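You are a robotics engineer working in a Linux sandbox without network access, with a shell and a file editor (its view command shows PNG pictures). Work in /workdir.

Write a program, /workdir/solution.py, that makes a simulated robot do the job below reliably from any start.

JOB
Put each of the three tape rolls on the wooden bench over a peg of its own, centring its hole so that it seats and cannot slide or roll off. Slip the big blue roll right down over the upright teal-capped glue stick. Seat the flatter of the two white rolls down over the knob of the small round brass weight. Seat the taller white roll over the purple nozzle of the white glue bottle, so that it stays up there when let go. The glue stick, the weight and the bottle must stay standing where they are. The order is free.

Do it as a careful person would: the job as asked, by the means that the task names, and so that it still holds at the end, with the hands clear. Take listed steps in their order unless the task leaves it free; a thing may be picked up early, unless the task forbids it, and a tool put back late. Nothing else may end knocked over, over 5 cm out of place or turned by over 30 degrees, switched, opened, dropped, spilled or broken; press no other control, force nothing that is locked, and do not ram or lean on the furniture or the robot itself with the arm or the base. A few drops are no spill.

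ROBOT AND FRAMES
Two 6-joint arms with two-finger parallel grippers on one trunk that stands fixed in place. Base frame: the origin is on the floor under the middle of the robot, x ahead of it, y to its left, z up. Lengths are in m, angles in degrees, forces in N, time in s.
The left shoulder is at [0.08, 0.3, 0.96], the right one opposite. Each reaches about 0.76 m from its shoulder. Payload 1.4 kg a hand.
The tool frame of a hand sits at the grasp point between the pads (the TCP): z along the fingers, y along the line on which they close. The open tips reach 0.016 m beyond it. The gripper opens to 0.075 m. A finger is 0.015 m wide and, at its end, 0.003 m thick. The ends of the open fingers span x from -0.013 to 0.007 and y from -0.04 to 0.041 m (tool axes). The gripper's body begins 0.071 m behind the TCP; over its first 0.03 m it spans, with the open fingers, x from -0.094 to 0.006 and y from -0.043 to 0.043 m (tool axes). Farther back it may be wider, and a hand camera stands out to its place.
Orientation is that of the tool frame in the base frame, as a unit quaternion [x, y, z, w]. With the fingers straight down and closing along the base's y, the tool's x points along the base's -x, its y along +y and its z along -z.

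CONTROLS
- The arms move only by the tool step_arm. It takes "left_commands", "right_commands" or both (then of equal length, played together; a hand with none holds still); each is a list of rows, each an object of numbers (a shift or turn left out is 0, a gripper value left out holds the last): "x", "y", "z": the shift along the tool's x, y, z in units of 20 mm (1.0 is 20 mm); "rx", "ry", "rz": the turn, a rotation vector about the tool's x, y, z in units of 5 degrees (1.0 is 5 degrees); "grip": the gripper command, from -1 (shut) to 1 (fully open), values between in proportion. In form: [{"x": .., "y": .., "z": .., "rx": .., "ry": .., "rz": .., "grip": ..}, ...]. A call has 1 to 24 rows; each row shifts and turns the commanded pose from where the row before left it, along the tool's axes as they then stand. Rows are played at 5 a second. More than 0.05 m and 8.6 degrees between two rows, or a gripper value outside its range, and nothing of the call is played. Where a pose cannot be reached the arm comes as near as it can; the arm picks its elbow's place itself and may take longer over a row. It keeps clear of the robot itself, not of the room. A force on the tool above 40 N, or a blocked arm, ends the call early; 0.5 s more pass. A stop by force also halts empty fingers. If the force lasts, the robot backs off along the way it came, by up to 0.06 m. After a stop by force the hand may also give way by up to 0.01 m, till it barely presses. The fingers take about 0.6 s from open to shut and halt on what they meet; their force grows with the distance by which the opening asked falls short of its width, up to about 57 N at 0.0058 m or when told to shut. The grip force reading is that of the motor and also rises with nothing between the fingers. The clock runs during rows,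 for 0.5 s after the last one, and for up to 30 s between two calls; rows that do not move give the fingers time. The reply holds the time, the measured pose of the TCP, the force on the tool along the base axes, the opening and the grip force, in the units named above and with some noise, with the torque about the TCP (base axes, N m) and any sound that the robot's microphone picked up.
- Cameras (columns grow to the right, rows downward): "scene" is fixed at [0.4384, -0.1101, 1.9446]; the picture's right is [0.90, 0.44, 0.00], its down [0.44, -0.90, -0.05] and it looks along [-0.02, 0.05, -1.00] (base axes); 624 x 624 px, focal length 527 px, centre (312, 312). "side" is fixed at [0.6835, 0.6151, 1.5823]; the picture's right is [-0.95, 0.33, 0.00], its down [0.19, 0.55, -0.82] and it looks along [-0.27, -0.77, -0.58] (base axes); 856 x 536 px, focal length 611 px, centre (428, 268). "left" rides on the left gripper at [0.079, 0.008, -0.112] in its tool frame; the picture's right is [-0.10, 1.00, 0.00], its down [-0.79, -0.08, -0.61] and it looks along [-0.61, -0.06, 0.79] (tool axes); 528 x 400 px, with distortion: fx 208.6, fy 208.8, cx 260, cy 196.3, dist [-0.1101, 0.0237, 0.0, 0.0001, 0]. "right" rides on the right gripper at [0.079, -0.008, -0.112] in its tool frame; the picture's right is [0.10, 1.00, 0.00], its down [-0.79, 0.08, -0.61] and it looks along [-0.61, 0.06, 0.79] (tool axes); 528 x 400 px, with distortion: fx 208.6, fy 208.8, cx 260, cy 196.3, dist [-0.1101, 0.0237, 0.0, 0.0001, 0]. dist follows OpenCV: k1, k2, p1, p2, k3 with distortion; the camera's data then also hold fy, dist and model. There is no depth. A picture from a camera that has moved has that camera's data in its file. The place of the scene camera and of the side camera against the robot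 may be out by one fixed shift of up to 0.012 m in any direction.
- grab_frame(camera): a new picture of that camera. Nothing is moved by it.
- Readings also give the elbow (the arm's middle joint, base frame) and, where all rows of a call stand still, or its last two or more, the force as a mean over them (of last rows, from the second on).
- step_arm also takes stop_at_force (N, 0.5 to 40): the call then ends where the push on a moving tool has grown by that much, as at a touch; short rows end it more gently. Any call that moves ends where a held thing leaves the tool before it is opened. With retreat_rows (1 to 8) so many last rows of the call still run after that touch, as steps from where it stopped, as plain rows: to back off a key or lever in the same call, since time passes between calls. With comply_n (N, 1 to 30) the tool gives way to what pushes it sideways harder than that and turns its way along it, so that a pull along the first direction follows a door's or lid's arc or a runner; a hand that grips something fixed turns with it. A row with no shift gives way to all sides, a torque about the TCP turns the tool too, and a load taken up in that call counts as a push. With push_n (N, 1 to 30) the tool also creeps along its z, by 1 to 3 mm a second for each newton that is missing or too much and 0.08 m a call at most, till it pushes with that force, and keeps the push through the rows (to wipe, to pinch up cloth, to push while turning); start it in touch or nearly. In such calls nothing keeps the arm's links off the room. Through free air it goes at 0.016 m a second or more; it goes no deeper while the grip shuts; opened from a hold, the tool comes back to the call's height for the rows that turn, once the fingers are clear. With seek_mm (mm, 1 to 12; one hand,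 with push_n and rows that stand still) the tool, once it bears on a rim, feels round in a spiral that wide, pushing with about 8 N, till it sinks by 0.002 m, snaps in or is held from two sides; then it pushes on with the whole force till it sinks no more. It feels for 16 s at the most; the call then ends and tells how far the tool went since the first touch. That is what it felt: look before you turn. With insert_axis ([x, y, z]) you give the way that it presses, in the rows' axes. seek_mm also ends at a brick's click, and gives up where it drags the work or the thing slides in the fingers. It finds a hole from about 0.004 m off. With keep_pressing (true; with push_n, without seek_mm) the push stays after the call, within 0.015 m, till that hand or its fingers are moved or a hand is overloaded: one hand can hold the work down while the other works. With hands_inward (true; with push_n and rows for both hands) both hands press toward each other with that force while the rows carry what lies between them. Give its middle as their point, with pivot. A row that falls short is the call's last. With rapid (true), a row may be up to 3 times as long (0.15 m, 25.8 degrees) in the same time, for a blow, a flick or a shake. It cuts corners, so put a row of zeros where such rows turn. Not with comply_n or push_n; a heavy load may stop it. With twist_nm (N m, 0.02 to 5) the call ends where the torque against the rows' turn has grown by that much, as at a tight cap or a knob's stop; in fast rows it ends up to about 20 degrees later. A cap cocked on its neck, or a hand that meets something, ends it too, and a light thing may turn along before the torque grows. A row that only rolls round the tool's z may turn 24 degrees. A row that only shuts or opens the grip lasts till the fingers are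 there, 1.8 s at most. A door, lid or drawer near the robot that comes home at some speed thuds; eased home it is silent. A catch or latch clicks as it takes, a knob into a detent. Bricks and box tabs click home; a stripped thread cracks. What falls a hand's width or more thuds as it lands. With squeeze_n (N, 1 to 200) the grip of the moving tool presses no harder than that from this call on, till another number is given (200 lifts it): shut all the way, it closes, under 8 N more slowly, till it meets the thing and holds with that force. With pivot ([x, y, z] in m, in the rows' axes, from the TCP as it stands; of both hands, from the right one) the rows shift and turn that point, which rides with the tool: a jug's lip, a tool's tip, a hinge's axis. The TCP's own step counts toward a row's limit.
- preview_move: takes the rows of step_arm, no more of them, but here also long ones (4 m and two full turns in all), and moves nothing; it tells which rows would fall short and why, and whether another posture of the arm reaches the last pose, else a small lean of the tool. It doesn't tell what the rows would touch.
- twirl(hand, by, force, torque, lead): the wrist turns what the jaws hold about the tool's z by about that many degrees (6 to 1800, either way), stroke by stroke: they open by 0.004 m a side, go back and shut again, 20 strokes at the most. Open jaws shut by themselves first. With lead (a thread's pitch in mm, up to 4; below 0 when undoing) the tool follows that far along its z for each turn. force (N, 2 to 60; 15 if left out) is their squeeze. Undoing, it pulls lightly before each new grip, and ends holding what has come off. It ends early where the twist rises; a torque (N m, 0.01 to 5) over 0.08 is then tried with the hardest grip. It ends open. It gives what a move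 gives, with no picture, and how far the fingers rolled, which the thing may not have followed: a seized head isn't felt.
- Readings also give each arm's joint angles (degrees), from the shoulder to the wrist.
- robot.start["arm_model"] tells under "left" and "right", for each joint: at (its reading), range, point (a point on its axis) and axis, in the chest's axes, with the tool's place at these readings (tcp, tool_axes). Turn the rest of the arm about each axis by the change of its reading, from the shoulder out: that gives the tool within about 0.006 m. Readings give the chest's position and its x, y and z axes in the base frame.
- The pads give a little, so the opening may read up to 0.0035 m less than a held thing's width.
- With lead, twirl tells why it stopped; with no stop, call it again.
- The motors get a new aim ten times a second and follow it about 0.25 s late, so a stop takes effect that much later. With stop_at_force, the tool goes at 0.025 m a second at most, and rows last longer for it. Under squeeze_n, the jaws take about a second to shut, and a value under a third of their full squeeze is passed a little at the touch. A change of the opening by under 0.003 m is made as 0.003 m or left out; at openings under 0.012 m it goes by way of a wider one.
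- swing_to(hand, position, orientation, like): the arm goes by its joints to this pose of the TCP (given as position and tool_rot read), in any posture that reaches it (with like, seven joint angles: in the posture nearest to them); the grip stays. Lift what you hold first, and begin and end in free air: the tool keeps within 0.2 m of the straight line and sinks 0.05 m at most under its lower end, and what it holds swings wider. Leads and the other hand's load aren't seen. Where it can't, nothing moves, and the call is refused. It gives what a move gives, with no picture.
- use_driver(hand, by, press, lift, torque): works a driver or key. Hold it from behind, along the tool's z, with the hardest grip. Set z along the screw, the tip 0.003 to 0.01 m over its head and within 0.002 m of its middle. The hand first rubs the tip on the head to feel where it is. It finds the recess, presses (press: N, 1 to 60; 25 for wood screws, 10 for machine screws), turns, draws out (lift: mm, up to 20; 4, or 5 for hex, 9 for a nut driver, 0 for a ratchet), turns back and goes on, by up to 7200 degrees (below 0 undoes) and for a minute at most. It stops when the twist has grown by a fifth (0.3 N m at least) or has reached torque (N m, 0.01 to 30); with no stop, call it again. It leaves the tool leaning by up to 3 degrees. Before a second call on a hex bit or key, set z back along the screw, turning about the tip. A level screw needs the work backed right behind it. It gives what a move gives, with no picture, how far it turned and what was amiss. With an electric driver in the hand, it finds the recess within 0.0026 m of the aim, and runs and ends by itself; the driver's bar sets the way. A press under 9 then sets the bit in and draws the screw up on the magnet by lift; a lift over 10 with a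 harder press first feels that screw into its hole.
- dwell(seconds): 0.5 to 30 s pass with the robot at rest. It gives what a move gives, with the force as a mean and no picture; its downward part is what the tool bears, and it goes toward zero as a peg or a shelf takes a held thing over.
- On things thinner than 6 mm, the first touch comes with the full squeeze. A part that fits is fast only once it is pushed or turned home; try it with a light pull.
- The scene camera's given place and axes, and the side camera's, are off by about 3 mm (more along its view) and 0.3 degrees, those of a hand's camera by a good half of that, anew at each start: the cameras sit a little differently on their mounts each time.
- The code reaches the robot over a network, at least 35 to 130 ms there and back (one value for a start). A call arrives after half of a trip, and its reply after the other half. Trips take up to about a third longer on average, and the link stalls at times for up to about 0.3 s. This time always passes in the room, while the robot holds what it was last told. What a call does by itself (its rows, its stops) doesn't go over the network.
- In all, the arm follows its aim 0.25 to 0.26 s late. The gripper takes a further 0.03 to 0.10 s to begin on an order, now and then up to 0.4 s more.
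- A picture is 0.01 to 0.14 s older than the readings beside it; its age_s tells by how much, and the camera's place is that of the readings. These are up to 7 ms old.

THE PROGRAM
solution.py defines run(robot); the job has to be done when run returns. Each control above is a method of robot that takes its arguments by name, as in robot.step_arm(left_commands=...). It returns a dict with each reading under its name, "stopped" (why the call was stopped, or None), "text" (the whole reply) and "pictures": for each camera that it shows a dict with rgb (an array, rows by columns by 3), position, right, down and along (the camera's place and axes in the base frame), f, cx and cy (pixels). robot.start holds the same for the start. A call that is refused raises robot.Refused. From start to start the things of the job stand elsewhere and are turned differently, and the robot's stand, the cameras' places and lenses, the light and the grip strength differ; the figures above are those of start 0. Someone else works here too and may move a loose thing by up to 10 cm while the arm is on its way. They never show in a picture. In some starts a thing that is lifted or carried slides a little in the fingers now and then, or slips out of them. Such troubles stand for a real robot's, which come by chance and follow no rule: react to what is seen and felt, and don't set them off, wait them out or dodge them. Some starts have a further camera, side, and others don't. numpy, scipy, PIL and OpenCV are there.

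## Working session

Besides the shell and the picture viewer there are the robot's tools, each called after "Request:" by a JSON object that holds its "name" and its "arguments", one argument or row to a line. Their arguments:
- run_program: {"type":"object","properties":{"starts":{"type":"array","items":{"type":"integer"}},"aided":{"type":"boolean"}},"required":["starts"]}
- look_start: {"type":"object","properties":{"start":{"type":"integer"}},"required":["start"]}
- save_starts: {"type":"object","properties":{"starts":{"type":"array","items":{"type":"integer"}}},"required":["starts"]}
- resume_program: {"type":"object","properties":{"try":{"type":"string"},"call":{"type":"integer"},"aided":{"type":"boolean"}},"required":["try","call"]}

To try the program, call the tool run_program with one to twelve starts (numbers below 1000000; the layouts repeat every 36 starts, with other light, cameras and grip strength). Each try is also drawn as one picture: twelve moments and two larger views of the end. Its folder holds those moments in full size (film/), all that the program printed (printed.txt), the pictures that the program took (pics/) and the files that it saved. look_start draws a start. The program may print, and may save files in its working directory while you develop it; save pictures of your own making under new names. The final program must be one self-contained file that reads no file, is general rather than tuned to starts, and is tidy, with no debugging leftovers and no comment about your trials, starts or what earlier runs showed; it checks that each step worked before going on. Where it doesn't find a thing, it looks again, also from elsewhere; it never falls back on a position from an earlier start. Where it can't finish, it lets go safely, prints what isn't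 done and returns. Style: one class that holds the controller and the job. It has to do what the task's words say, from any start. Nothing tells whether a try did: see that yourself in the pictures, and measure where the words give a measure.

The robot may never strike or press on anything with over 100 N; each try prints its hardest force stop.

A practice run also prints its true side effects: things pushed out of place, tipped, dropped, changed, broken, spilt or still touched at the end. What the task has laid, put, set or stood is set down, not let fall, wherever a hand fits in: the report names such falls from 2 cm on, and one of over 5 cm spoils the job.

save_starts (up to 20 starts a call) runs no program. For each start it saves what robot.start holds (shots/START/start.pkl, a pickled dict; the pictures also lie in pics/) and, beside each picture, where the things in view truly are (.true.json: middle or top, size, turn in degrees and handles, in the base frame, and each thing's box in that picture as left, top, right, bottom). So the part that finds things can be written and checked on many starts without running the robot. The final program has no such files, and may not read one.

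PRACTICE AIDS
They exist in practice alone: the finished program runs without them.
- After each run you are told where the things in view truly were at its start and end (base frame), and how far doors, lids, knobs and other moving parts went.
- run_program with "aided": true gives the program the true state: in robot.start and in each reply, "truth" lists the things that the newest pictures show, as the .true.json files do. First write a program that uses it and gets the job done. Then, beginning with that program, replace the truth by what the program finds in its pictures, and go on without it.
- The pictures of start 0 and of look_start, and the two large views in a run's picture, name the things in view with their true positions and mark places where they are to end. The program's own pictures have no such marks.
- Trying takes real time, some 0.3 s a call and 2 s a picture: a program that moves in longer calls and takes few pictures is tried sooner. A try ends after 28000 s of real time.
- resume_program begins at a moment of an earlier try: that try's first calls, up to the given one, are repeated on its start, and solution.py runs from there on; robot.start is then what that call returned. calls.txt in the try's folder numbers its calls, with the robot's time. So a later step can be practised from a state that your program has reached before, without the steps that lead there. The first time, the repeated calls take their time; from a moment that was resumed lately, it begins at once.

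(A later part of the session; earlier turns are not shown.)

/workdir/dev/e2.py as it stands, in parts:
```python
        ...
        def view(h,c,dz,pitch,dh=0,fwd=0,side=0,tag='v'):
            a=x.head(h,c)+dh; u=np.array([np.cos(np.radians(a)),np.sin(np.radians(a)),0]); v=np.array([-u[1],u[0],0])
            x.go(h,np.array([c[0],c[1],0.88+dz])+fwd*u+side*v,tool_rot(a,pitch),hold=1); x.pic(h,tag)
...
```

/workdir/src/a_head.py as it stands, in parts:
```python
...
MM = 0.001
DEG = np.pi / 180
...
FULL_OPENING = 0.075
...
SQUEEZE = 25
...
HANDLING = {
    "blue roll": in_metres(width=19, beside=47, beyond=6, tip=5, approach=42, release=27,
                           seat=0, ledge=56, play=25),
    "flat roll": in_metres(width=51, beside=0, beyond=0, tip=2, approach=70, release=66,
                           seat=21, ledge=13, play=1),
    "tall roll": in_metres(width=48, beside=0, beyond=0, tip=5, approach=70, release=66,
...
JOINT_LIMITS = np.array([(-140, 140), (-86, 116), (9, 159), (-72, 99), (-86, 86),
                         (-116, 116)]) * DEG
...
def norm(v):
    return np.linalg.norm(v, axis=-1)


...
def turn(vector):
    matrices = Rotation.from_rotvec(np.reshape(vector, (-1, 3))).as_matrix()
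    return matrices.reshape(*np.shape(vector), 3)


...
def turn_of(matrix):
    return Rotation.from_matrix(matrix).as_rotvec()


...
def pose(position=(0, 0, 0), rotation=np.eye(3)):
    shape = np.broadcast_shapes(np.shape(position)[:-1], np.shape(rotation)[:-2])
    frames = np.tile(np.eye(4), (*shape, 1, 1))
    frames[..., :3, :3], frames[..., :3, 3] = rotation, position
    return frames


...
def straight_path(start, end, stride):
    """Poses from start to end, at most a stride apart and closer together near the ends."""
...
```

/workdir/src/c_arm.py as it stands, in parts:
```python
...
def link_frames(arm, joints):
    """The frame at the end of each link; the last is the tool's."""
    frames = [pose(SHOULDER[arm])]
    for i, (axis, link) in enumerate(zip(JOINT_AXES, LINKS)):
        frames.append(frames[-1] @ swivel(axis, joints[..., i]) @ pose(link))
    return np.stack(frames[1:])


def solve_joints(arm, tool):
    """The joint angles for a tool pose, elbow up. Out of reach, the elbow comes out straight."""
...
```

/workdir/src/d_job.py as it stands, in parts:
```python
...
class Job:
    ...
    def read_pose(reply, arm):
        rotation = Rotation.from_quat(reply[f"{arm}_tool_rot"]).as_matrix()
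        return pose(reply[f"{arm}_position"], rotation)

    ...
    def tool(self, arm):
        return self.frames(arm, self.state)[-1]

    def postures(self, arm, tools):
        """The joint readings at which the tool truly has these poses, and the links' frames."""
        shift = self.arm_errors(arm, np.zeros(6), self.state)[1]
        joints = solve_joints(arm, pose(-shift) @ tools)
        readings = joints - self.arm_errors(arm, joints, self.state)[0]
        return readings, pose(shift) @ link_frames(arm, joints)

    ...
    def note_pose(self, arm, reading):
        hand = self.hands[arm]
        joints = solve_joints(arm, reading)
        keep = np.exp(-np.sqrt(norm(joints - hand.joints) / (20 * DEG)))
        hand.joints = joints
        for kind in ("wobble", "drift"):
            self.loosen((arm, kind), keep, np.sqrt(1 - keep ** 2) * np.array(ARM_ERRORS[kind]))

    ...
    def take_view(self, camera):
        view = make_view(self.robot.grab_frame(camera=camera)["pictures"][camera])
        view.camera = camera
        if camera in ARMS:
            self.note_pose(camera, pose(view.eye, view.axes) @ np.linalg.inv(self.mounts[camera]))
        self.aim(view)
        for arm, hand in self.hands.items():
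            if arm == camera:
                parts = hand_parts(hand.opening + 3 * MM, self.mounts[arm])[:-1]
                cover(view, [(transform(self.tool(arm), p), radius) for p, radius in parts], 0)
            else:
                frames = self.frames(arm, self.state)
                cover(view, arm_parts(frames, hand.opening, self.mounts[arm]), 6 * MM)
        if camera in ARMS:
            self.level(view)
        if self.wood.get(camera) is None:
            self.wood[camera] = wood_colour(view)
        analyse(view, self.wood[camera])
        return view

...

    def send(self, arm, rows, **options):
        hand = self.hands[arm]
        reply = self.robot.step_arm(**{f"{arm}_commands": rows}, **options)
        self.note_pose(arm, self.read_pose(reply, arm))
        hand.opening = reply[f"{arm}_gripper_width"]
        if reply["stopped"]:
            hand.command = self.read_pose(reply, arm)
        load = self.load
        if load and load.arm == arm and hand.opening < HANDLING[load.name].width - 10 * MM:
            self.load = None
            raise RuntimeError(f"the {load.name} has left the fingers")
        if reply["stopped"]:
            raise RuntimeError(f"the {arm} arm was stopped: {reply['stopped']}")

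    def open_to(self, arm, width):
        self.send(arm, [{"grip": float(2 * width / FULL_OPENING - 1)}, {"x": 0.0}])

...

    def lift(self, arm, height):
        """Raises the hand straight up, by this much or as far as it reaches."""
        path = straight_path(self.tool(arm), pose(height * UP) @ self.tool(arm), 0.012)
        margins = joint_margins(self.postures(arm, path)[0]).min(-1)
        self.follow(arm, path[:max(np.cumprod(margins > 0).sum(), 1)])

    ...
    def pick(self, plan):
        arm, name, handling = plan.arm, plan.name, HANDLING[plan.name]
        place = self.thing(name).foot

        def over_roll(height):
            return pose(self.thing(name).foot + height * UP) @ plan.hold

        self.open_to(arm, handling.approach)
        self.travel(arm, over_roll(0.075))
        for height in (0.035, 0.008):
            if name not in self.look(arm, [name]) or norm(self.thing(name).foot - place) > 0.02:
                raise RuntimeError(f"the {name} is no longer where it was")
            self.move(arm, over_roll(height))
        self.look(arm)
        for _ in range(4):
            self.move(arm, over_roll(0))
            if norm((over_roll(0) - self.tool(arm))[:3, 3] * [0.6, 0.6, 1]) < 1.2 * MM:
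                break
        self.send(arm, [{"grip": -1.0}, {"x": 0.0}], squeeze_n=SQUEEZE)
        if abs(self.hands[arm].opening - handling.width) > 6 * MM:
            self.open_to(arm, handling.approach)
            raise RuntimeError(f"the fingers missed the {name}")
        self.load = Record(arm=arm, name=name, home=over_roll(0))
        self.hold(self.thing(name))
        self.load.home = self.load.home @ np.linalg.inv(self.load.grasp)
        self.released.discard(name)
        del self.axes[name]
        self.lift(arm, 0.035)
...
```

```bash
cd /workdir && cat dev/footer.py && cat build.py && cat dev/lg.sh && cat dev/rp.py && cat dev/rel.py && ls dev runs runs/* | head -120
```

```text
import pickle, time, traceback, copy
np.set_printoptions(precision=1, suppress=True, linewidth=200)
NAMES={"blue roll":"masking tape","glue stick":"glue stick","flat roll":"narrow tape roll","weight":"brass paper weight","tall roll":"medium tape roll","bottle":"glue bottle"}
LOG=[]
def log(*a): LOG.append(' '.join(str(x) for x in a))
class Spy:
    def __init__(s,robot):
        s.r=robot; s.Refused=robot.Refused; s.start=robot.start; s.calls=[]; s.truth={}; s.n=0; s.t=0; s.pics=0; s.note('start',{},robot.start)
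    def note(s,fn,k,r):
        c=dict(r); c['pictures']={n:{a:b for a,b in p.items() if a!='rgb'} for n,p in (r.get('pictures') or {}).items()}
        s.calls.append((fn,k,c)); s.t=r.get('t',s.t)
        for x in r.get('truth') or []: s.truth[x['name']]=x
    def __getattr__(s,fn):
        def f(**k):
            s.n+=1; s.pics+=fn=='grab_frame'
            try: r=getattr(s.r,fn)(**k)
            except s.Refused as e:
                s.calls.append((fn,k,{'refused':str(e)})); raise
            s.note(fn,k,r); return r
        return f
_fit=fit
FITS=[]
def fit(view,guess,*a,**k):
    r=_fit(view,guess,*a,**k); FITS.append((guess,r)); return r
class Dev(Job):
    moves=[]
    snaps=[]
    hook=None
    def err(s,t):
        x=s.robot.truth.get(NAMES[t.name])
        return '' if x is None else str(((t.foot+t.axis*t.shape.height/2-x['centre'])*1e3).round(1))
    def take_view(s,c):
        s.view=super().take_view(c); return s.view
    def fuse(s,view,measure,seen,noise):
        v,_,sp=s.expect(measure); d=seen-v; m=d@np.linalg.inv(sp+noise)@d
        s.chi.append('%.0f'%m); return super().fuse(view,measure,seen,noise)
    def look(s,camera,wanted=()):
        s.snaps.append((s.robot.n+1,camera,list(wanted),copy.deepcopy({k:v for k,v in s.__dict__.items() if k not in ('robot','view')})))
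        FITS.clear(); s.chi=[]; seen=super().look(camera,wanted)
        last={g.name:r for g,r in FITS}
        log('#%d'%s.robot.n,'look',camera,' '.join('%s%s:%.2f/%.1f/%.1f'%('' if n in seen else '!',n[:4],r.support,r.match,r.share) for n,r in last.items() if r).replace('0.','.'),'chi',','.join(s.chi))
        if s.load and s.load.arm==camera:
            g=np.linalg.inv(s.load.grasp); c=s.carried(); o=''
            if PEG_OF[c.name] in s.axes:
                p=s.thing(PEG_OF[c.name]); o='rel %s'%((c.foot-p.foot)*1e3)+(' err %s %s'%(s.err(c),s.err(p)) if s.robot.truth else '')
            log('      inhand',g[:3,3]*1e3,'pitch %.1f side %.1f tilt %.1f'%(np.arctan2(-g[0,2],-g[2,2])/DEG,g[1,2]/DEG,tilt_of(c.axis)/DEG),o)
        if Dev.hook: Dev.hook(s,seen)
        return seen
    def follow(s,arm,tools,*a,**k):
        h=s.hands[arm]; q0=h.joints; c0=solve_joints(arm,h.command); t0=s.tool(arm); want=s.postures(arm,tools)[0][-1]
        super().follow(arm,tools,*a,**k)
        e=(link_frames(arm,h.joints)[-1]-link_frames(arm,want)[-1])[:3,3]; Y=turn_about(UP,h.joints[0])
        s.moves.append((s.robot.n,arm,q0,c0,want,h.joints,solve_joints(arm,h.command),s.load.name if s.load else None))
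        log('#%d'%s.robot.n,'move',arm,len(tools),(tools[-1]-t0)[:3,3]@Y*1e3,'off',e@Y*1e3)
    def send(s,arm,rows,**o):
        try: super().send(arm,rows,**o)
        finally:
            if 'grip' in rows[0]: log('#%d'%s.robot.n,'grip',arm,rows[0],s.hands[arm].opening)
    def choose(s,names):
        t=time.time(); p=super().choose(names)
        if p: log('PLAN',p.name,p.arm,'cost %.1f pitch %.0f heading %.0f'%(p.cost,np.arccos(-p.hold[2,2])/DEG,np.arctan2(-p.hold[0,1],p.hold[1,1])/DEG),'%.1fs'%(time.time()-t),[(t.name[:4],s.err(t)) for t in s.things()] if s.robot.truth else '')
        return p
    def attempt(s,step,*a):
        log('STEP',step.__name__); ok=super().attempt(step,*a)
        if not ok: log('FAILED',step.__name__); print('  at call',s.robot.n,step.__name__)
        return ok
def run(robot):
    spy=Spy(robot); t=time.time()
    try:
        job=Dev(spy); job.work()
    except Exception:
        print(traceback.format_exc()[-1500:])
    finally:
        print('calls',spy.n,'pics',spy.pics,'t',spy.t,'real %.0f'%(time.time()-t))
        open('log.txt','w').write('\n'.join(LOG)+'\n')
        pickle.dump((spy.calls,Dev.moves,Dev.snaps),open('calls.pkl','wb'))
import sys
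parts=[open('/workdir/src/'+n).read().strip('\n') for n in ('a_head.py','b_vision.py','c_arm.py','d_job.py')]
s='\n\n\n'.join(parts)+'\n'
open('/workdir/dev/core.py','w').write(s)
if 'final' not in sys.argv:
    s+='\n\n'+open('/workdir/dev/footer.py').read()
    for a in sys.argv[1:]: s+='\n\n'+open('/workdir/dev/'+a).read()
open('/workdir/solution.py','w').write(s)
#!/usr/bin/env python3
# condensed log: lg.sh run from to [f = full]
import sys,re
run=sys.argv[1]; a,b=(int(x) for x in (sys.argv[2:4] or (0,9999))); n=0; full='f' in sys.argv; keep=(); out=''
P={'blue':'glue','flat':'weig','tall':'bott'}
for l in open(f'/workdir/runs/{run}/log.txt'):
    m=re.match(r'#(\d+)',l)
    if m: n=int(m.group(1))
    if l.startswith('PLAN'): keep=(l[5:9],P[l[5:9]]); l=l.split('[')[0]
    if not a<=n<=b: continue
    if ' look ' in l and not full and keep:
        w=l.split(); l=' '.join([w[0],w[2]]+[x for x in w[3:] if x.lstrip('!')[:4] in keep]+([w[-1]] if re.search(r'\d\d',w[-1]) and 'chi' in l else []))
    l=re.sub(r' +',' ',l.rstrip()).replace('[ ','[').replace(' ]',']').replace('/1.0/1.0','').replace('/1.0','/1').replace('right','R').replace('left','L').replace(' move','').replace('inhand','in').replace('pitch ','p').replace('side ','s').replace('tilt ','t')
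    l=re.sub(r'(?<!\d)0\.(?=\d)','.',l)
    out+=(l if l.startswith(' in') else '\n'+l)
print(out)
import sys,os,glob,copy; sys.path+=['/workdir']
from solution import *
import solution as S
from mont import *
class Refused(Exception): pass
class Run:
    def __init__(s,name):
        s.dir='/workdir/runs/'+name; d=pickle.load(open(s.dir+'/calls.pkl','rb')); s.calls,s.moves=d[:2]; s.snaps={x[0]:x[1:] for x in d[2]} if len(d)>2 else {}
        files=[f for f in sorted(glob.glob(s.dir+'/pics/*.png'),key=lambda f:int(os.path.basename(f).split('_')[0])) if not os.path.basename(f).startswith('000')]
        s.file=dict(zip([i for i,c in enumerate(s.calls) if c[0]=='grab_frame'],files))
        s.Refused=Refused; s.i=0; s.start=s.reply(0)
    def reply(s,i):
        r=copy.deepcopy(s.calls[i][2])
        for c,p in r['pictures'].items(): p['rgb']=cv2.imread(s.file[i] if i else f'{s.dir}/pics/000_{c}.png')[...,::-1]
        return r
    def nxt(s,**k): s.i+=1; return s.reply(s.i)
    step_arm=grab_frame=nxt
    def job(s,n):
        cam,wanted,d=s.snaps[n]; j=Dev.__new__(Dev); j.__dict__.update(copy.deepcopy(d)); s.i=n-1
        j.robot=Spy(s); j.robot.n=n-1; j.chi=[]
        for c in s.calls[:n+1]:
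            for x in c[2].get('truth') or []: j.robot.truth[x['name']]=x
        return j,cam,wanted
    def look(s,n):
        j,cam,w=s.job(n); LOG.clear(); j.seen=j.look(cam,w); Dev.snaps.clear(); return j
def draw(j,zoom=1,box=None,dots=True):
    v=j.view; im=v.rgb[...,::-1]
    x0,y0,w,h=box or (0,0,im.shape[1],im.shape[0])
    im=cv2.resize(cv2.copyMakeBorder(im,200,200,200,200,0)[y0+200:y0+h+200,x0+200:x0+w+200],None,fx=zoom,fy=zoom,interpolation=cv2.INTER_CUBIC)
    if dots:
      for t in j.things()+([j.carried()] if j.load else []):
        P,N,_=visible_outline(v,t,[o for o in j.screens(t.name) if o.name!=t.name])
        for p in project(v,P)[::1 if zoom>2 else 2]: cv2.circle(im,tuple(np.int32(((p+.5-[x0,y0])*zoom-.5)*16)),16 if zoom>2 else 8,(0,255,0) if t.name in j.seen else (0,0,255),-1,cv2.LINE_AA,4)
    cv2.putText(im,str(j.robot.n),(4,16),0,.5,(255,0,255),1)
    return im
if __name__=='__main__':
    r=Run(sys.argv[1]); mode=sys.argv[2]; ims=[]
    for n in map(int,sys.argv[3:]):
        j=r.look(n)
        if 'v' in mode: print('\n'.join(LOG))
        ims.append(draw(j,4,(190,100,130,130) if j.view.camera=='right' else (200,100,130,130),'n' not in mode) if 'z' in mode else draw(j,dots='n' not in mode))
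    mont(ims,min(3,len(ims)),'/workdir/v/a.png',520 if len(ims)>2 else None)
import sys; sys.path+=['/workdir/dev']
from rp import *
for name in sys.argv[2:]:
    r=Run(name); T={}; o=[]; prev=None; roll=sys.argv[1]+' roll'
    for n,(fn,k,c) in enumerate(r.calls):
        t={x['name']:x for x in c.get('truth') or []}
        if fn=='step_arm' and NAMES[roll] in t and NAMES[PEG_OF[roll]] in t:
            a,b=t[NAMES[roll]],t[NAMES[PEG_OF[roll]]]; d=(np.array(a['centre'])-b['centre'])*1e3; z=(a['centre'][2]-BENCH-SHAPES[roll].height/2)*1e3
            if r.snaps.get(n+1,(0,0,{}))[2].get('load') and r.snaps[n+1][2]['load'].name==roll and norm(d[:2])<8 and z<SHAPES[PEG_OF[roll]].height*1e3+6:
                o.append('%d:%.0f,%.0f,%.0f%s'%(n,d[0],d[1],z,'' if prev is None or prev==b['centre'] else '*')); prev=b['centre']
    print(name,' '.join(o).replace('-0','0'))
dev:
core.py
e1.py
e2.py
e3.py
e4.py
footer.py
lg.sh
lib0.py
poses4.pkl
rel.py
rp.py
t1.py
t10.py
t11.py
t12.py
t13.py
t2.py
t3.py
t4.py
t5.py
t6.py
t7.py
t8.py
t9.py
vis0.py

runs:
003_start0
004_start0
005_start0
005_start36
006_start0
007_start0
008_start1
008_start2
008_start3
008_start4

runs/003_start0:
calls.txt
film
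film.png
log.pkl
pics
printed.txt
solution.py

runs/004_start0:
calls.txt
film
film.png
log.pkl
pics
printed.txt
solution.py

runs/005_start0:
calls.txt
film
film.png
log.pkl
out.pkl
pics
printed.txt
solution.py

runs/005_start36:
calls.txt
film
film.png
log.pkl
out.pkl
pics
printed.txt
solution.py

runs/006_start0:
calls.txt
film
film.png
pics
printed.txt
solution.py

runs/007_start0:
calls.pkl
calls.txt
film
film.png
log.txt
pics
printed.txt
solution.py

runs/008_start1:
calls.pkl
calls.txt
film
film.png
log.txt
pics
printed.txt
solution.py

runs/008_start2:
calls.pkl
calls.txt
film
film.png
log.txt
pics
printed.txt
solution.py

runs/008_start3:
calls.pkl
calls.txt
film
film.png
```

View /workdir/runs/008_start3/film.png

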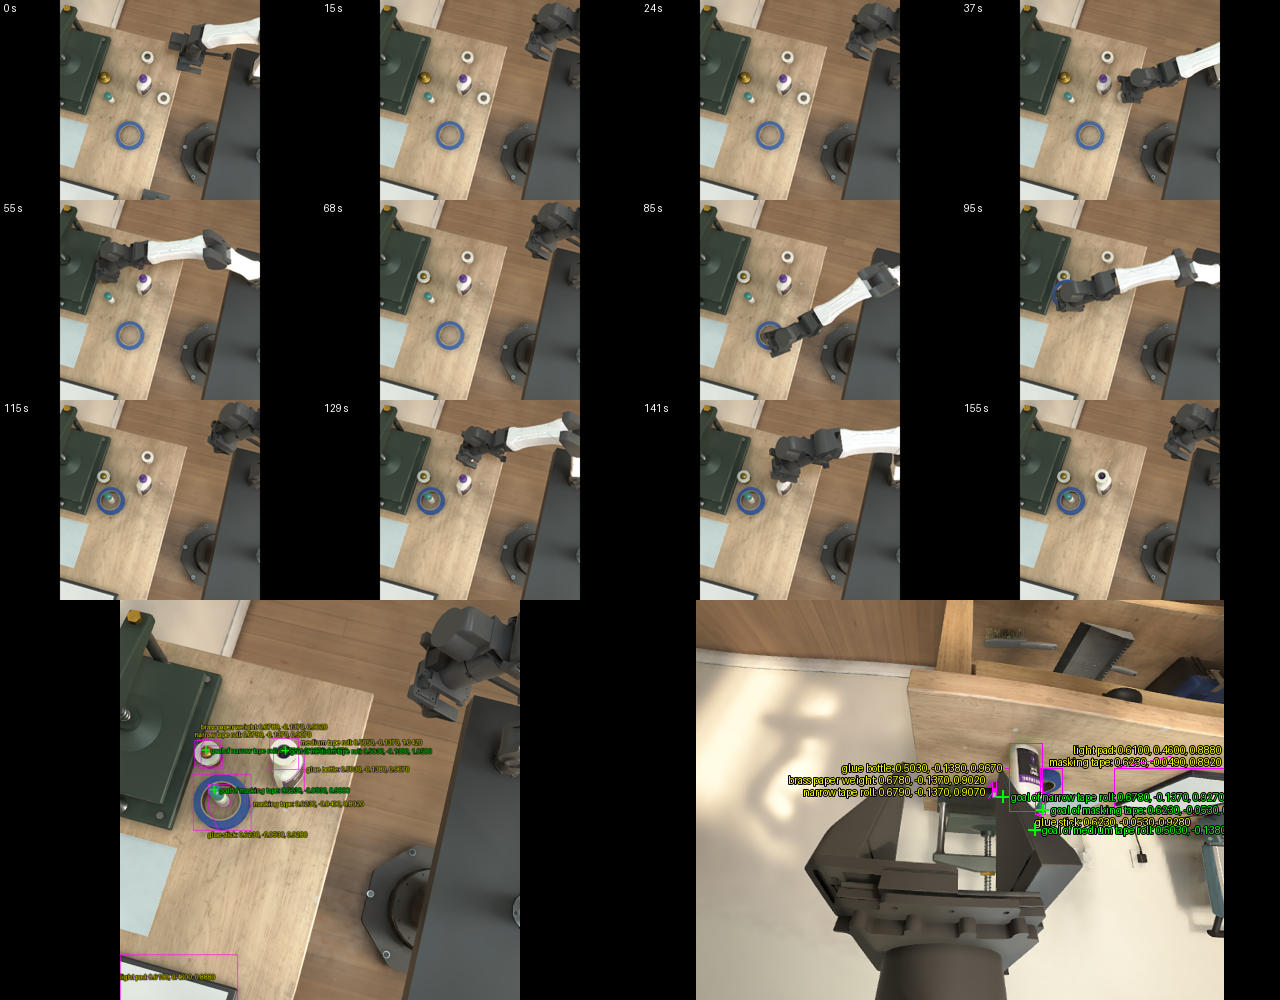

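```bash
cd /workdir && dev/lg.sh 008_start3 0 200 && python3 dev/rel.py flat 007_start0 008_start1 008_start2 008_start3 008_start4
```

```text
#1 look scene blue:.88 weig:.37/.6/1 glue:.98 bott:.93 chi 0,0,0,0,1,1
#2 L 16 [0. 0. 120.] off [-1.5 .4 -.7]
#3 L 12 [-33.7 -.6 75.6] off [.5 0. 1.5]
#4 R 15 [0. 0. 120.] off [.2 .1 -1.2]
#5 R 12 [-36.5 .6 76.8] off [-.8 -.3 1.2]
#6 look L flat:.95 tall:.83/.8/.9 blue:.85/.9/1 bott:.98/.7/1 glue:.92/.9/1 weig:.78/.9/.9 chi 0,0,1,0,1,0,0
#7 look R flat:.86/.9/1 tall:.82 blue:.82 !weig:.80/.3/.6 chi 1,0,1,3
#8 look scene flat:.90 tall:.96 blue:.87 bott:.93 glue:.97 weig:.86 chi 0,1,2,0,0,1
PLAN flat roll R cost 19.4 p48 heading 27 10.6s
STEP pick
#9 grip R {'grip': .8666666666666669} .07
#10 R 15 [209.5 98.1 -106.8] off [-1.3 1.3 -6.2]
#11 R flat:.78
#12 R 5 [2.1 .8 -34.3] off [.5 -.9 .7]
#13 R flat:.68 !weig:.95/.0/.2
#14 R 4 [-.3 -.2 -27.4] off [1. -.2 .1]
#15 R flat:.81/.9/1 !weig:.94/.0/.3
#16 R 1 [-.7 .7 -7.3] off [-0. 1.4 -.5]
#17 grip R {'grip': -1.0} .0508
#18 R 5 [0. 0. 35.] off [-.1 1. 3.8]
#19 R !weig:.72/.0/.2 flat:.86/.8/.9 in [8.3 -1.8 14.3] p48.3 s-.2 t.3 rel [-263. 19.7 38.8] err [1.1 -3.5 .7] [3.1 -3.1 -0.]
STEP seat
#20 scene weig:.86
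#22 R 27 [251.3 -76.7 30.6] off [-0. 1.1 1.3]
#23 R weig:.82 flat:.72/.6/.9 in [8.5 -2.1 15.2] p48.5 s-.1 t2.7 rel [.8 5.2 72.4] err [1.7 -4.6 .3] [3.1 -3.6 0.]
#24 R 3 [-1.9 -4.9 -20.] off [-.4 -.1 -4.5]
#25 R weig:.83/1/.8 flat:.78/.6/.9 in [8.5 -2.2 15.] p48.2 s.1 t2.4 rel [-1.6 1.8 46.] err [2.2 -5. -.1] [4. -3.8 0.]
#26 R 1 [1.2 -2.1 .7] off [-.6 .6 1.2]
#27 R weig:.83/1/.9 flat:.77/.6/.9 in [8.6 -2.2 15.] p48.2 s.1 t2.5 rel [-.7 -.2 48.3] err [2.8 -5.2 .3] [4.8 -3.9 .1]
#28 R 1 [.7 .1 -7.] off [3. .1 4.7]
#29 R weig:.83/1/.8 flat:.72/.6/.9 in [8.1 -2.1 15.9] p48.5 s.1 t3.4 rel [3.9 1. 45.6] err [4.9 -4. -.4] [5.4 -4. .1]
#30 R 1 [-4. -.2 1.] off [1.8 .6 .9]
#31 R weig:.84/1/.8 flat:.73/.5/.9 in [8.1 -2.1 15.9] p48.4 s.2 t3.9 rel [2. .5 45.7] err [4.3 -4.6 -.3] [5.7 -4. 0.]
#32 R 1 [-2.1 -.1 .9] off [-.5 .3 -.4]
#33 R weig:.87/1/.8 flat:.71/.5/.9 in [8.1 -2.1 15.8] p48.5 s.2 t3.9 rel [-.7 -.5 45.6] err [4.7 -4.7 .5] [5.8 -4. 0.]
#34 R 1 [.8 .4 -7.] off [-1.3 1.9 -1.4]
#35 R weig:.91/1/.7 flat:.71/.5/.9 in [8.1 -2.1 15.9] p48.4 s.2 t4.0 rel [-.9 -.3 38.] err [4.7 -4.5 -.1] [5.9 -4. 0.]
#36 R 1 [.9 .1 0.] off [-.6 1.2 .6]
#37 R weig:.85/1/.7 flat:.25/.7/.7 in [8.1 -2.1 16.] p48.4 s.1 t3.7 rel [-.8 -.3 37.5] err [4.9 -4.5 -.6] [6.1 -4.1 0.]
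#38 R 1 [.8 .2 -7.] off [-.8 .3 1.]
#39 R weig:.74/.5/.8 flat:.17/.9/.9 in [8.5 -2.1 15.4] p48.5 s-.1 t3.8 rel [-.6 -.1 31.4] err [4.5 -4.2 .4] [5.5 -3.9 0.]
#40 R 1 [.7 -0. -7.] off [-.9 .2 -.7]
#41 R !weig:.38/.0/.4 flat:.24/.7/.8 in [8.5 -2.1 13.1] p46.5 s-.8 t5.6 rel [-3. -1. 24.4] err [3. -5.2 1.3] [5.5 -4. 0.]
#42 R 1 [3.1 .3 0.] off [-1.4 .4 .1]
#43 R weig:.78/.5/.7 flat:.20/.8/.8 in [8.3 -2.2 12.6] p45.6 s-.9 t6.2 rel [-2.6 -1.7 23.8] err [1.6 -6. 1.7] [5.7 -4. 0.]
#44 grip R {'grip': .7600000000000002} .066
#45 R 8 [0. 0. 58.] off [2.5 -.2 -2.]
#46 R flat:.69/.9/.8 weig:.83/1/.7
STEP park
#48 R 26 [-405. -165.8 105.2] off [-2.1 -1.7 3.6]
#49 scene flat:.87/1/.9 !weig:.27/.4/.7 1,17,1,11,1
#50 sflat:.84/.9/.9 weig:.98/1/.7
PLAN blue roll R cost 11.3 p51 heading 39 1.9s
STEP pick
#51 grip R {'grip': .1200000000000001} .0418
#53 R 26 [432.7 136.6 -108.4] off [.2 1.6 -3.7]
#54 R blue:.90/1/.9 glue:.85/.8/.4 10,2,2
#55 R 5 [.9 -1.2 -32.5] off [-2.4 -0. -3.5]
#56 R blue:.89 !glue:.74/.0/.4
#57 R 3 [3. -1.9 -23.] off [-.6 -1. 0.]
#58 R blue:.79/1/.9 glue:.75/.8/.4
#59 R 1 [.6 1.3 -7.2] off [-1.1 -.1 -1.5]
#60 grip R {'grip': -1.0} .0197
#61 R 5 [0. 0. 35.] off [-1.6 -.2 -4.2]
#62 R glue:.63/1/.4 blue:.90/1/.8 in [13.6 -45.9 11.] p51.8 s-.4 t1.3 rel [-118.7 117.2 30.2] err [2.2 -4.4 -.3] [2.7 -4.7 .4]
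STEP seat
#63 scene glue:.97
#64 R 17 [59.8 -154.1 94.2] off [1.3 1.9 -.9]
#65 R glue:.94/.9/.8 blue:.83/1/.8 in [13.7 -46.2 10.9] p51.7 s-.4 t2.3 rel [-3.5 7.9 125.3] err [1.5 -4.9 -.2] [2.5 -4.9 .4]
#66 R 3 [-2.1 -3.8 -20.] off [-3.5 0. -4.6]
#67 R glue:.86/1/.8 blue:.85/1/.8 in [13.7 -46.2 10.9] p51.8 s-.6 t3.5 rel [-6.9 1.5 99.8] err [2.3 -5.3 -.7] [2.5 -5. .4]
#68 R 1 [4. .2 1.9] off [1.4 .7 2.9]
#69 R glue:.93/1/.7 blue:.81/1/.8 in [13.7 -46.3 10.9] p51.7 s-.7 t2.7 rel [-1.9 4.1 104.7] err [2.1 -4.7 -.8] [2.5 -5. .5]
#70 R 4 [-1.7 .2 -31.] off [.1 -.3 -.1]
#71 R !glue:.85/.0/.6 blue:.86/1/.7 in [13.7 -46.3 11.2] p51.8 s-.8 t2.8 rel [-3.2 2.6 71.8] err [1.9 -5.3 -.7] [2.5 -5. .4]
#72 R 4 [.1 1. -31.] off [-.5 1. -4.5]
#73 R glue:.81/.6/.5 blue:.88/1/.7 in [13.5 -46.2 10.8] p51.6 s-.5 t2.7 rel [-3.9 1.8 37.1] err [1.1 -5. -.4] [2.5 -5. .5]
#74 R 4 [1.2 1.4 -31.] off [-.2 .3 1.4]
#75 R glue:.80/.7/.3 blue:.81/1/.7 in [14. -45.7 10.5] p51.8 s-.6 t2.7 rel [-4.4 3.1 6.9] err [.8 -4.6 -.6] [2.6 -4.9 .5]
#76 R 1 [.9 -0. -2.9] off [-1. -.1 -1.7]
#77 R glue:.83/.6/.3 blue:.08/.9/.7 2,1,69,9,2 in [14.3 -46. 11.3] p52.1 s-.7 t3.5 rel [-4. 2.8 1.] err [1.3 -4.9 -1.5] [2.6 -4.9 .5]
#78 grip R {'grip': -.28} .0265
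#79 R 16 [0. 0. 130.5] off [4.7 -1. 13.3]
#80 R glue:.87/.7/.5
STEP park
#82 R 25 [-337.1 -298.8 35.1] off [-.7 -1.7 3.3]
#83 scene blue:.91 glue:1.00 4,2,0,52,6,1
#84 sglue:.96 blue:.95/1/.9
PLAN tall roll R cost 5.0 p42 heading 3 .1s
STEP pick
#85 grip R {'grip': .8666666666666669} .0704
#86 R 16 [258. 15.2 -107.3] off [.2 -.1 -5.8]
#87 R tall:.79 bott:.91/.9/1
#88 R 5 [-.9 1.6 -34.8] off [-1.2 -.2 -2.8]
#89 R tall:.80 bott:.93/.9/1
#90 R 3 [1.5 .5 -23.6] off [-.5 -.3 -.9]
#91 R tall:.90 bott:.97/.7/.5
#92 R 1 [.9 .3 -6.7] off [-.6 .7 -.9]
#93 R 1 [1. -.5 1.1] off [1.7 -.8 1.2]
#94 R 1 [-1.5 .9 -1.] off [.9 .8 4.1]
#95 R 1 [-.7 -.7 -3.9] off [-1.6 -.4 .4]
#96 grip R {'grip': -1.0} .0476
#97 R 5 [0. 0. 35.] off [.3 .2 2.]
#98 R bott:.92/.9/1 tall:.91/1/.8 in [7.7 -1.4 18.7] p41.6 s.0 t.5 rel [24.2 -133.6 37.2] err [-1.2 -6.8 .1] [.7 -5.2 .1]
STEP seat
#99 scene bott:.93
#100 R 16 [20.9 132.2 162.8] off [.8 .5 -3.]
#101 R bott:.93/.9/1 tall:.79/.9/.8 in [7.7 -1.1 19.3] p42.2 s-.7 t1.0 rel [-.1 -.7 196.9] err [-.2 -6. -.3] [.7 -5.2 .1]
#102 R 3 [.3 .7 -17.9] off [-2.1 -.6 3.2]
#103 R bott:.91/.8/.9 tall:.79/.9/.8 in [7.8 -1.1 19.4] p42.0 s-.7 t.8 rel [-2. -1.5 180.9] err [-1.2 -6.8 -.3] [.7 -5.3 .1]
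#104 R 1 [2.4 .7 0.] off [-1. -.6 -.7]
#105 R bott:.87/.8/.9 tall:.79/.9/.8 in [7.9 -1.1 19.3] p42.0 s-.7 t.8 rel [-1. -1. 180.3] err [-1.3 -6.4 .2] [.6 -5.3 .1]
#106 R 2 [1.3 .6 -11.] off [-.5 .2 -.1]
#107 R bott:.91/.7/.7 tall:.77/.9/.8 in [7.9 -1.2 19.4] p42.0 s-.6 t.7 rel [-.5 -.8 168.] err [-.7 -6.1 -.2] [.6 -5.3 .1]
#108 R 2 [.7 .5 -11.] off [-0. .2 1.2]
#109 R bott:.94/.7/.5 tall:.81/.9/.8 in [8.1 -1.3 19.] p42.1 s-.5 t.5 rel [-.1 -.6 157.5] err [-1.4 -7. .4] [.6 -5.4 .2]
#110 R 1 [.3 .6 -6.5] off [-.5 -.2 .2]
#111 R bott:.91/1/.4 tall:.81/.9/.8 in [8.6 -1.5 18.5] p42.3 s-.3 t.7 rel [-1.3 -1.4 151.4] err [-2.6 -7.8 .2] [.6 -5.4 .2]
#112 grip R {'grip': .7600000000000002} .0656
#113 R 8 [0. 0. 60.] off [2.3 -.2 -0.]
#114 R tall:.89 bott:.98/.7/.4
STEP park
#115 R 16 [-229.5 -156.3 -32.5] off [-1.7 -1.2 2.4]
#116 scene tall:.97 40,2,1,2,2
#117 stall:.87/.8/1 !bott:.89/.0/.4
#118 L tall:.81/.9/1 bott:.76/.8/.5
007_start0 70:-2,0,47 72:0,0,42 74:0,0,40 76:0,0,34 78:0,0,34 80:0,0,29 82:-1,0,23
008_start1 25:1,0,45 27:1,-1,45 29:2,0,45 31:7,3,45 33:5,2,45 35:1,1,45 37:5,3,45 44:2,2,45 46:3,2,45 50:5,3,45 52:3,2,45 54:7,3,45 61:0,0,43 63:0,0,41 65:0,0,38 67:0,0,36 69:0,0,36 71:0,0,27 73:0,0,28 75:0,0,28 77:0,0,28 79:0,0,28 81:0,0,28 83:2,1,23* 85:2,1,22
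008_start2 53:1,1,47 55:1,2,45 57:1,2,45 59:0,1,45 61:0,1,45 63:0,1,45 65:-1,0,45 67:0,0,35 69:0,0,27 71:-2,-1,23
008_start3 24:0,3,46 26:1,1,48 28:4,1,46 30:3,1,46 32:0,0,46 34:0,0,38 36:0,0,38 38:0,0,31 40:-1,0,23 42:1,0,22
008_start4 23:0,1,48 33:2,-1,45 35:3,-2,45 37:2,-1,45 39:2,-1,45 45:1,-1,44 47:1,0,44 49:1,0,44 51:5,-1,47 53:5,-1,45 55:5,-1,45 57:5,-1,45 59:4,-1,45 61:3,-1,45 63:3,-1,45 72:-4,1,45 74:1,-1,47 76:4,-2,46 78:6,3,46 80:6,3,45 82:2,2,45 84:3,1,46 86:6,-1,45 88:6,-1,45 90:5,0,45 92:5,0,45 94:5,0,45 100:4,4,45 102:2,-1,48 104:3,-2,48 106:4,-2,45 108:3,-1,45 110:5,-1,45 112:5,-1,45 114:3,0,45 116:3,0,45 123:-4,2,45 125:0,1,46 127:3,-1,45 129:3,0,45 131:4,0,45 133:4,0,45 160:-2,1,45 164:-2,1,45 166:0,1,49 170:1,1,46 172:4,1,46 176:6,0,46 178:2,2,46 180:0,3,46 182:-2,2,45 184:-5,1,47 186:-4,1,45 188:-3,0,46 190:-1,0,44 197:0,0,42 201:7,1,45 203:7,1,45 205:7,1,45 214:0,2,45 216:2,1,49 218:5,-1,45 220:-1,1,45 222:0,0,35 224:0,0,40 226:0,0,32 228:0,0,26 230:0,0,26 232:0,0,27 234:0,0,26 236:0,0,26 238:0,0,25 240:3,1,22* 242:3,0,22* 244:4,1,22* 246:3,0,22* 253:4,3,46* 255:5,0,49 257:3,0,46 259:2,-1,46 261:3,-1,46 263:4,-2,46 265:4,-2,46 272:-3,0,45 274:-3,2,45 276:1,1,47 278:2,0,45 280:2,0,45 282:2,1,45 284:0,1,45 286:0,1,45 313:-1,1,47 317:0,1,45 319:7,-1,45 321:0,1,45 323:-1,2,48 325:3,0,45 327:-2,2,45 331:-2,2,45 333:-1,2,45 335:3,0,45 337:-1,1,45 339:0,1,46 341:0,1,36 343:0,1,36 345:0,0,29* 347:0,0,29 349:0,0,28 351:1,-1,27 353:1,-1,21
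```

```bash
cd /workdir && cp -r src src_v1 && python3 - <<'EOF'
import re
p='src/d_job.py'; s=open(p).read()
def rep(a,b,cnt=1):
    global s
    assert s.count(a)>=1,a
    s=s.replace(a,b,cnt)
def between(a,b,new):
    global s
    i=s.index(a); j=s.index(b,i); s=s[:i]+new+s[j:]
rep("""            self.note_pose(camera, pose(view.eye, view.axes) @ np.linalg.inv(self.mounts[camera]))
""","""            reading = link_frames(camera, self.hands[camera].joints)[-1]
            self.mounts[camera] = np.linalg.inv(reading) @ pose(view.eye, view.axes)
""")
between("    def send(self","    def lift(self",'''    def send(self, arm, rows, command, **options):
        """Plays rows that end at this commanded pose, and takes in the readings."""
        hand = self.hands[arm]
        reply = self.robot.step_arm(**{f"{arm}_commands": rows}, **options)
        reading = self.read_pose(reply, arm)
        self.note_pose(arm, reading)
        hand.command = reading if reply["stopped"] else command
        hand.opening = reply[f"{arm}_gripper_width"]
        load = self.load
        if load and load.arm == arm and hand.opening < HANDLING[load.name].width - 10 * MM:
            self.load = None
            raise RuntimeError(f"the {load.name} has left the fingers")
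        if reply["stopped"]:
            raise RuntimeError(f"the {arm} arm was stopped: {reply['stopped']}")

    def set_fingers(self, arm, width):
        rows = [{"grip": float(2 * width / FULL_OPENING - 1)}, {"x": 0.0}]
        self.send(arm, rows, self.hands[arm].command, squeeze_n=SQUEEZE)

    def play(self, arm, goals):
        """Commands these poses one after another, and gives the arm a moment to come to rest."""
        goals, rows, command = [*goals, goals[-1]], [], self.hands[arm].command
        while goals:
            step = np.linalg.inv(command) @ goals[0]
            shift, twist = step[:3, 3], turn_of(step[:3, :3])
            parts = int(max(norm(shift) / 0.045, norm(twist) / (8 * DEG))) + 1
            shift, twist = (shift / parts).round(4), twist / parts
            command = command @ pose(shift, turn(twist))
            values = np.r_[shift / 0.02, twist / (5 * DEG)].tolist()
            rows.append(dict(zip(("x", "y", "z", "rx", "ry", "rz"), values)))
            if parts == 1:
                goals.pop(0)
            if len(rows) == 24 or not goals:
                self.send(arm, rows, command)
                rows = []

    def follow(self, arm, tools, free=True):
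        """Takes the tool through these poses. Each joint is led by the lag that friction causes.

        That lag is learnt from the moves that end in free air.
        """
        hand = self.hands[arm]
        before = previous = hand.joints
        way, goals = np.zeros(6), []
        for joints in self.postures(arm, tools)[0]:
            moving = np.abs(joints - previous) > 0.04 * DEG
            way = np.where(moving, np.sign(joints - previous), way)
            previous = np.where(moving, joints, previous)
            led = np.clip(joints + hand.bias + way * hand.slack, *JOINT_LIMITS.T)
            goals.append(link_frames(arm, led)[-1])
        self.play(arm, goals)
        lag = solve_joints(arm, hand.command) - hand.joints
        miss = 0.7 * free * np.abs(way) * (lag - hand.bias - way * hand.slack)
        turned_back = (way == -hand.way) & (norm(hand.joints - before) < 8 * DEG)
        hand.slack = np.clip(hand.slack + way * miss / 2 * turned_back, 0.1 * DEG, 2 * DEG)
        hand.bias = np.clip(hand.bias + np.where(turned_back, miss / 2, miss), -4 * DEG, 4 * DEG)
        hand.way = np.where(way * free != 0, way, hand.way)

    def move(self, arm, goal, free=True):
        self.follow(arm, straight_path(self.tool(arm), goal, 0.012), free)

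''')
s=s.replace("self.open_to(","self.set_fingers(")
rep("""        self.send(arm, [{"grip": -1.0}, {"x": 0.0}], squeeze_n=SQUEEZE)
""","""        self.set_fingers(arm, 0)
""")
open(p,'w').write(s)
p='dev/footer.py'; s=open(p).read()
rep("""    def send(s,arm,rows,**o):
        try: super().send(arm,rows,**o)""","""    def send(s,arm,rows,*a,**o):
        try: super().send(arm,rows,*a,**o)""")
open(p,'w').write(s)
EOF
cat dev/t13.py; python3 - <<'EOF'
import json
for s in (8,):
    t=json.load(open(f'/workdir/shots/{s}/pics/000_scene.true.json'))
    t=t if isinstance(t,list) else t.get('things',t)
    for x in t: print(x['name'],x.get('centre') or x.get('top'),x.get('size'))
EOF
```

```text
import sys,pickle,json,time; sys.path+=['.']
from solution import *
class R: Refused=KeyError
for s in (map(int,sys.argv[1:]) if sys.argv[1:] else range(36)):
    r=R(); r.start=pickle.load(open(f'shots/{s}/start.pkl','rb'))
    t={x['name']:np.array(x['centre']) for x in json.load(open(f'shots/{s}/pics/000_scene.true.json'))['things']}
    j=Job(r)
    for n in THINGS: j.relocate(placed(n,[*t[NAMES[n]][:2],BENCH]),[.001]*3)
    j.press=pose(np.r_[t['light pad'][:2]+[.21,-.6],BENCH])
    todo=list(PEG_OF); o=[]; t0=time.time()
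    while todo:
        p=j.choose(todo)
        if p is None: o.append('NONE '+str([(n,j.plan(n,()).cost) for n in todo])); break
        todo.remove(p.name); n=p.name; hd=np.arctan2(-p.hold[0,1],p.hold[1,1])
        j.load=Record(arm=p.arm,name=n,grasp=swivel(UP,-hd)@p.hold); foot=j.thing(n).foot; del j.axes[n]
        def mg(T,op):
            q,g=j.gaps(p.arm,T,op,j.things()); g[3:5,0]=1
            if n!='blue roll': g[3:5,2+[x.name for x in j.things()].index(PEG_OF[n])]+=.02
            return '%.0f'%(g.min()*1e3),q
        g1,_=mg(pose(foot)@p.hold,HANDLING[n].approach)
        try: seat=j.plan_seat()
        except RuntimeError as e: o.append(str(e)); break
        T=pose(j.thing(PEG_OF[n]).foot)@seat@j.load.grasp; g2,q=mg(T,HANDLING[n].release)
        o.append('%s %s c%.0f p%.0f l%.0f o%.0f e%.0f g%s/%s'%(n[0],p.arm[0].upper(),p.cost,np.arccos(-p.hold[2,2])/DEG,tilt_of(seat[:3,2])/DEG,norm(seat[:2,3])*1e3,q[2]/DEG,g1,g2))
        j.relocate(placed(n,j.thing(PEG_OF[n]).foot+seat[:3,3]),[.001]*3); j.load=None
    print(s,' | '.join(o).replace(' l0','').replace(' o0',''),'%.0fs'%(time.time()-t0),flush=True)
masking tape [0.686, 0.238, 0.892] [0.112, 0.112, 0.025]
glue stick [0.729, 0.054, 0.928] [0.025, 0.024, 0.097]
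narrow tape roll [0.552, -0.097, 0.886] [0.052, 0.052, 0.012]
brass paper weight [0.743, -0.013, 0.902] [0.05, 0.05, 0.044]
medium tape roll [0.542, -0.259, 0.892] [0.05, 0.05, 0.025]
glue bottle [0.758, -0.222, 0.967] [0.066, 0.042, 0.175]
light pad [0.71, 0.51, 0.888] [0.34, 0.25, 0.016]
right press bench drawer [0.708, 0.133, 0.741] None
light pad key [0.62, 0.662, 0.897] None
```

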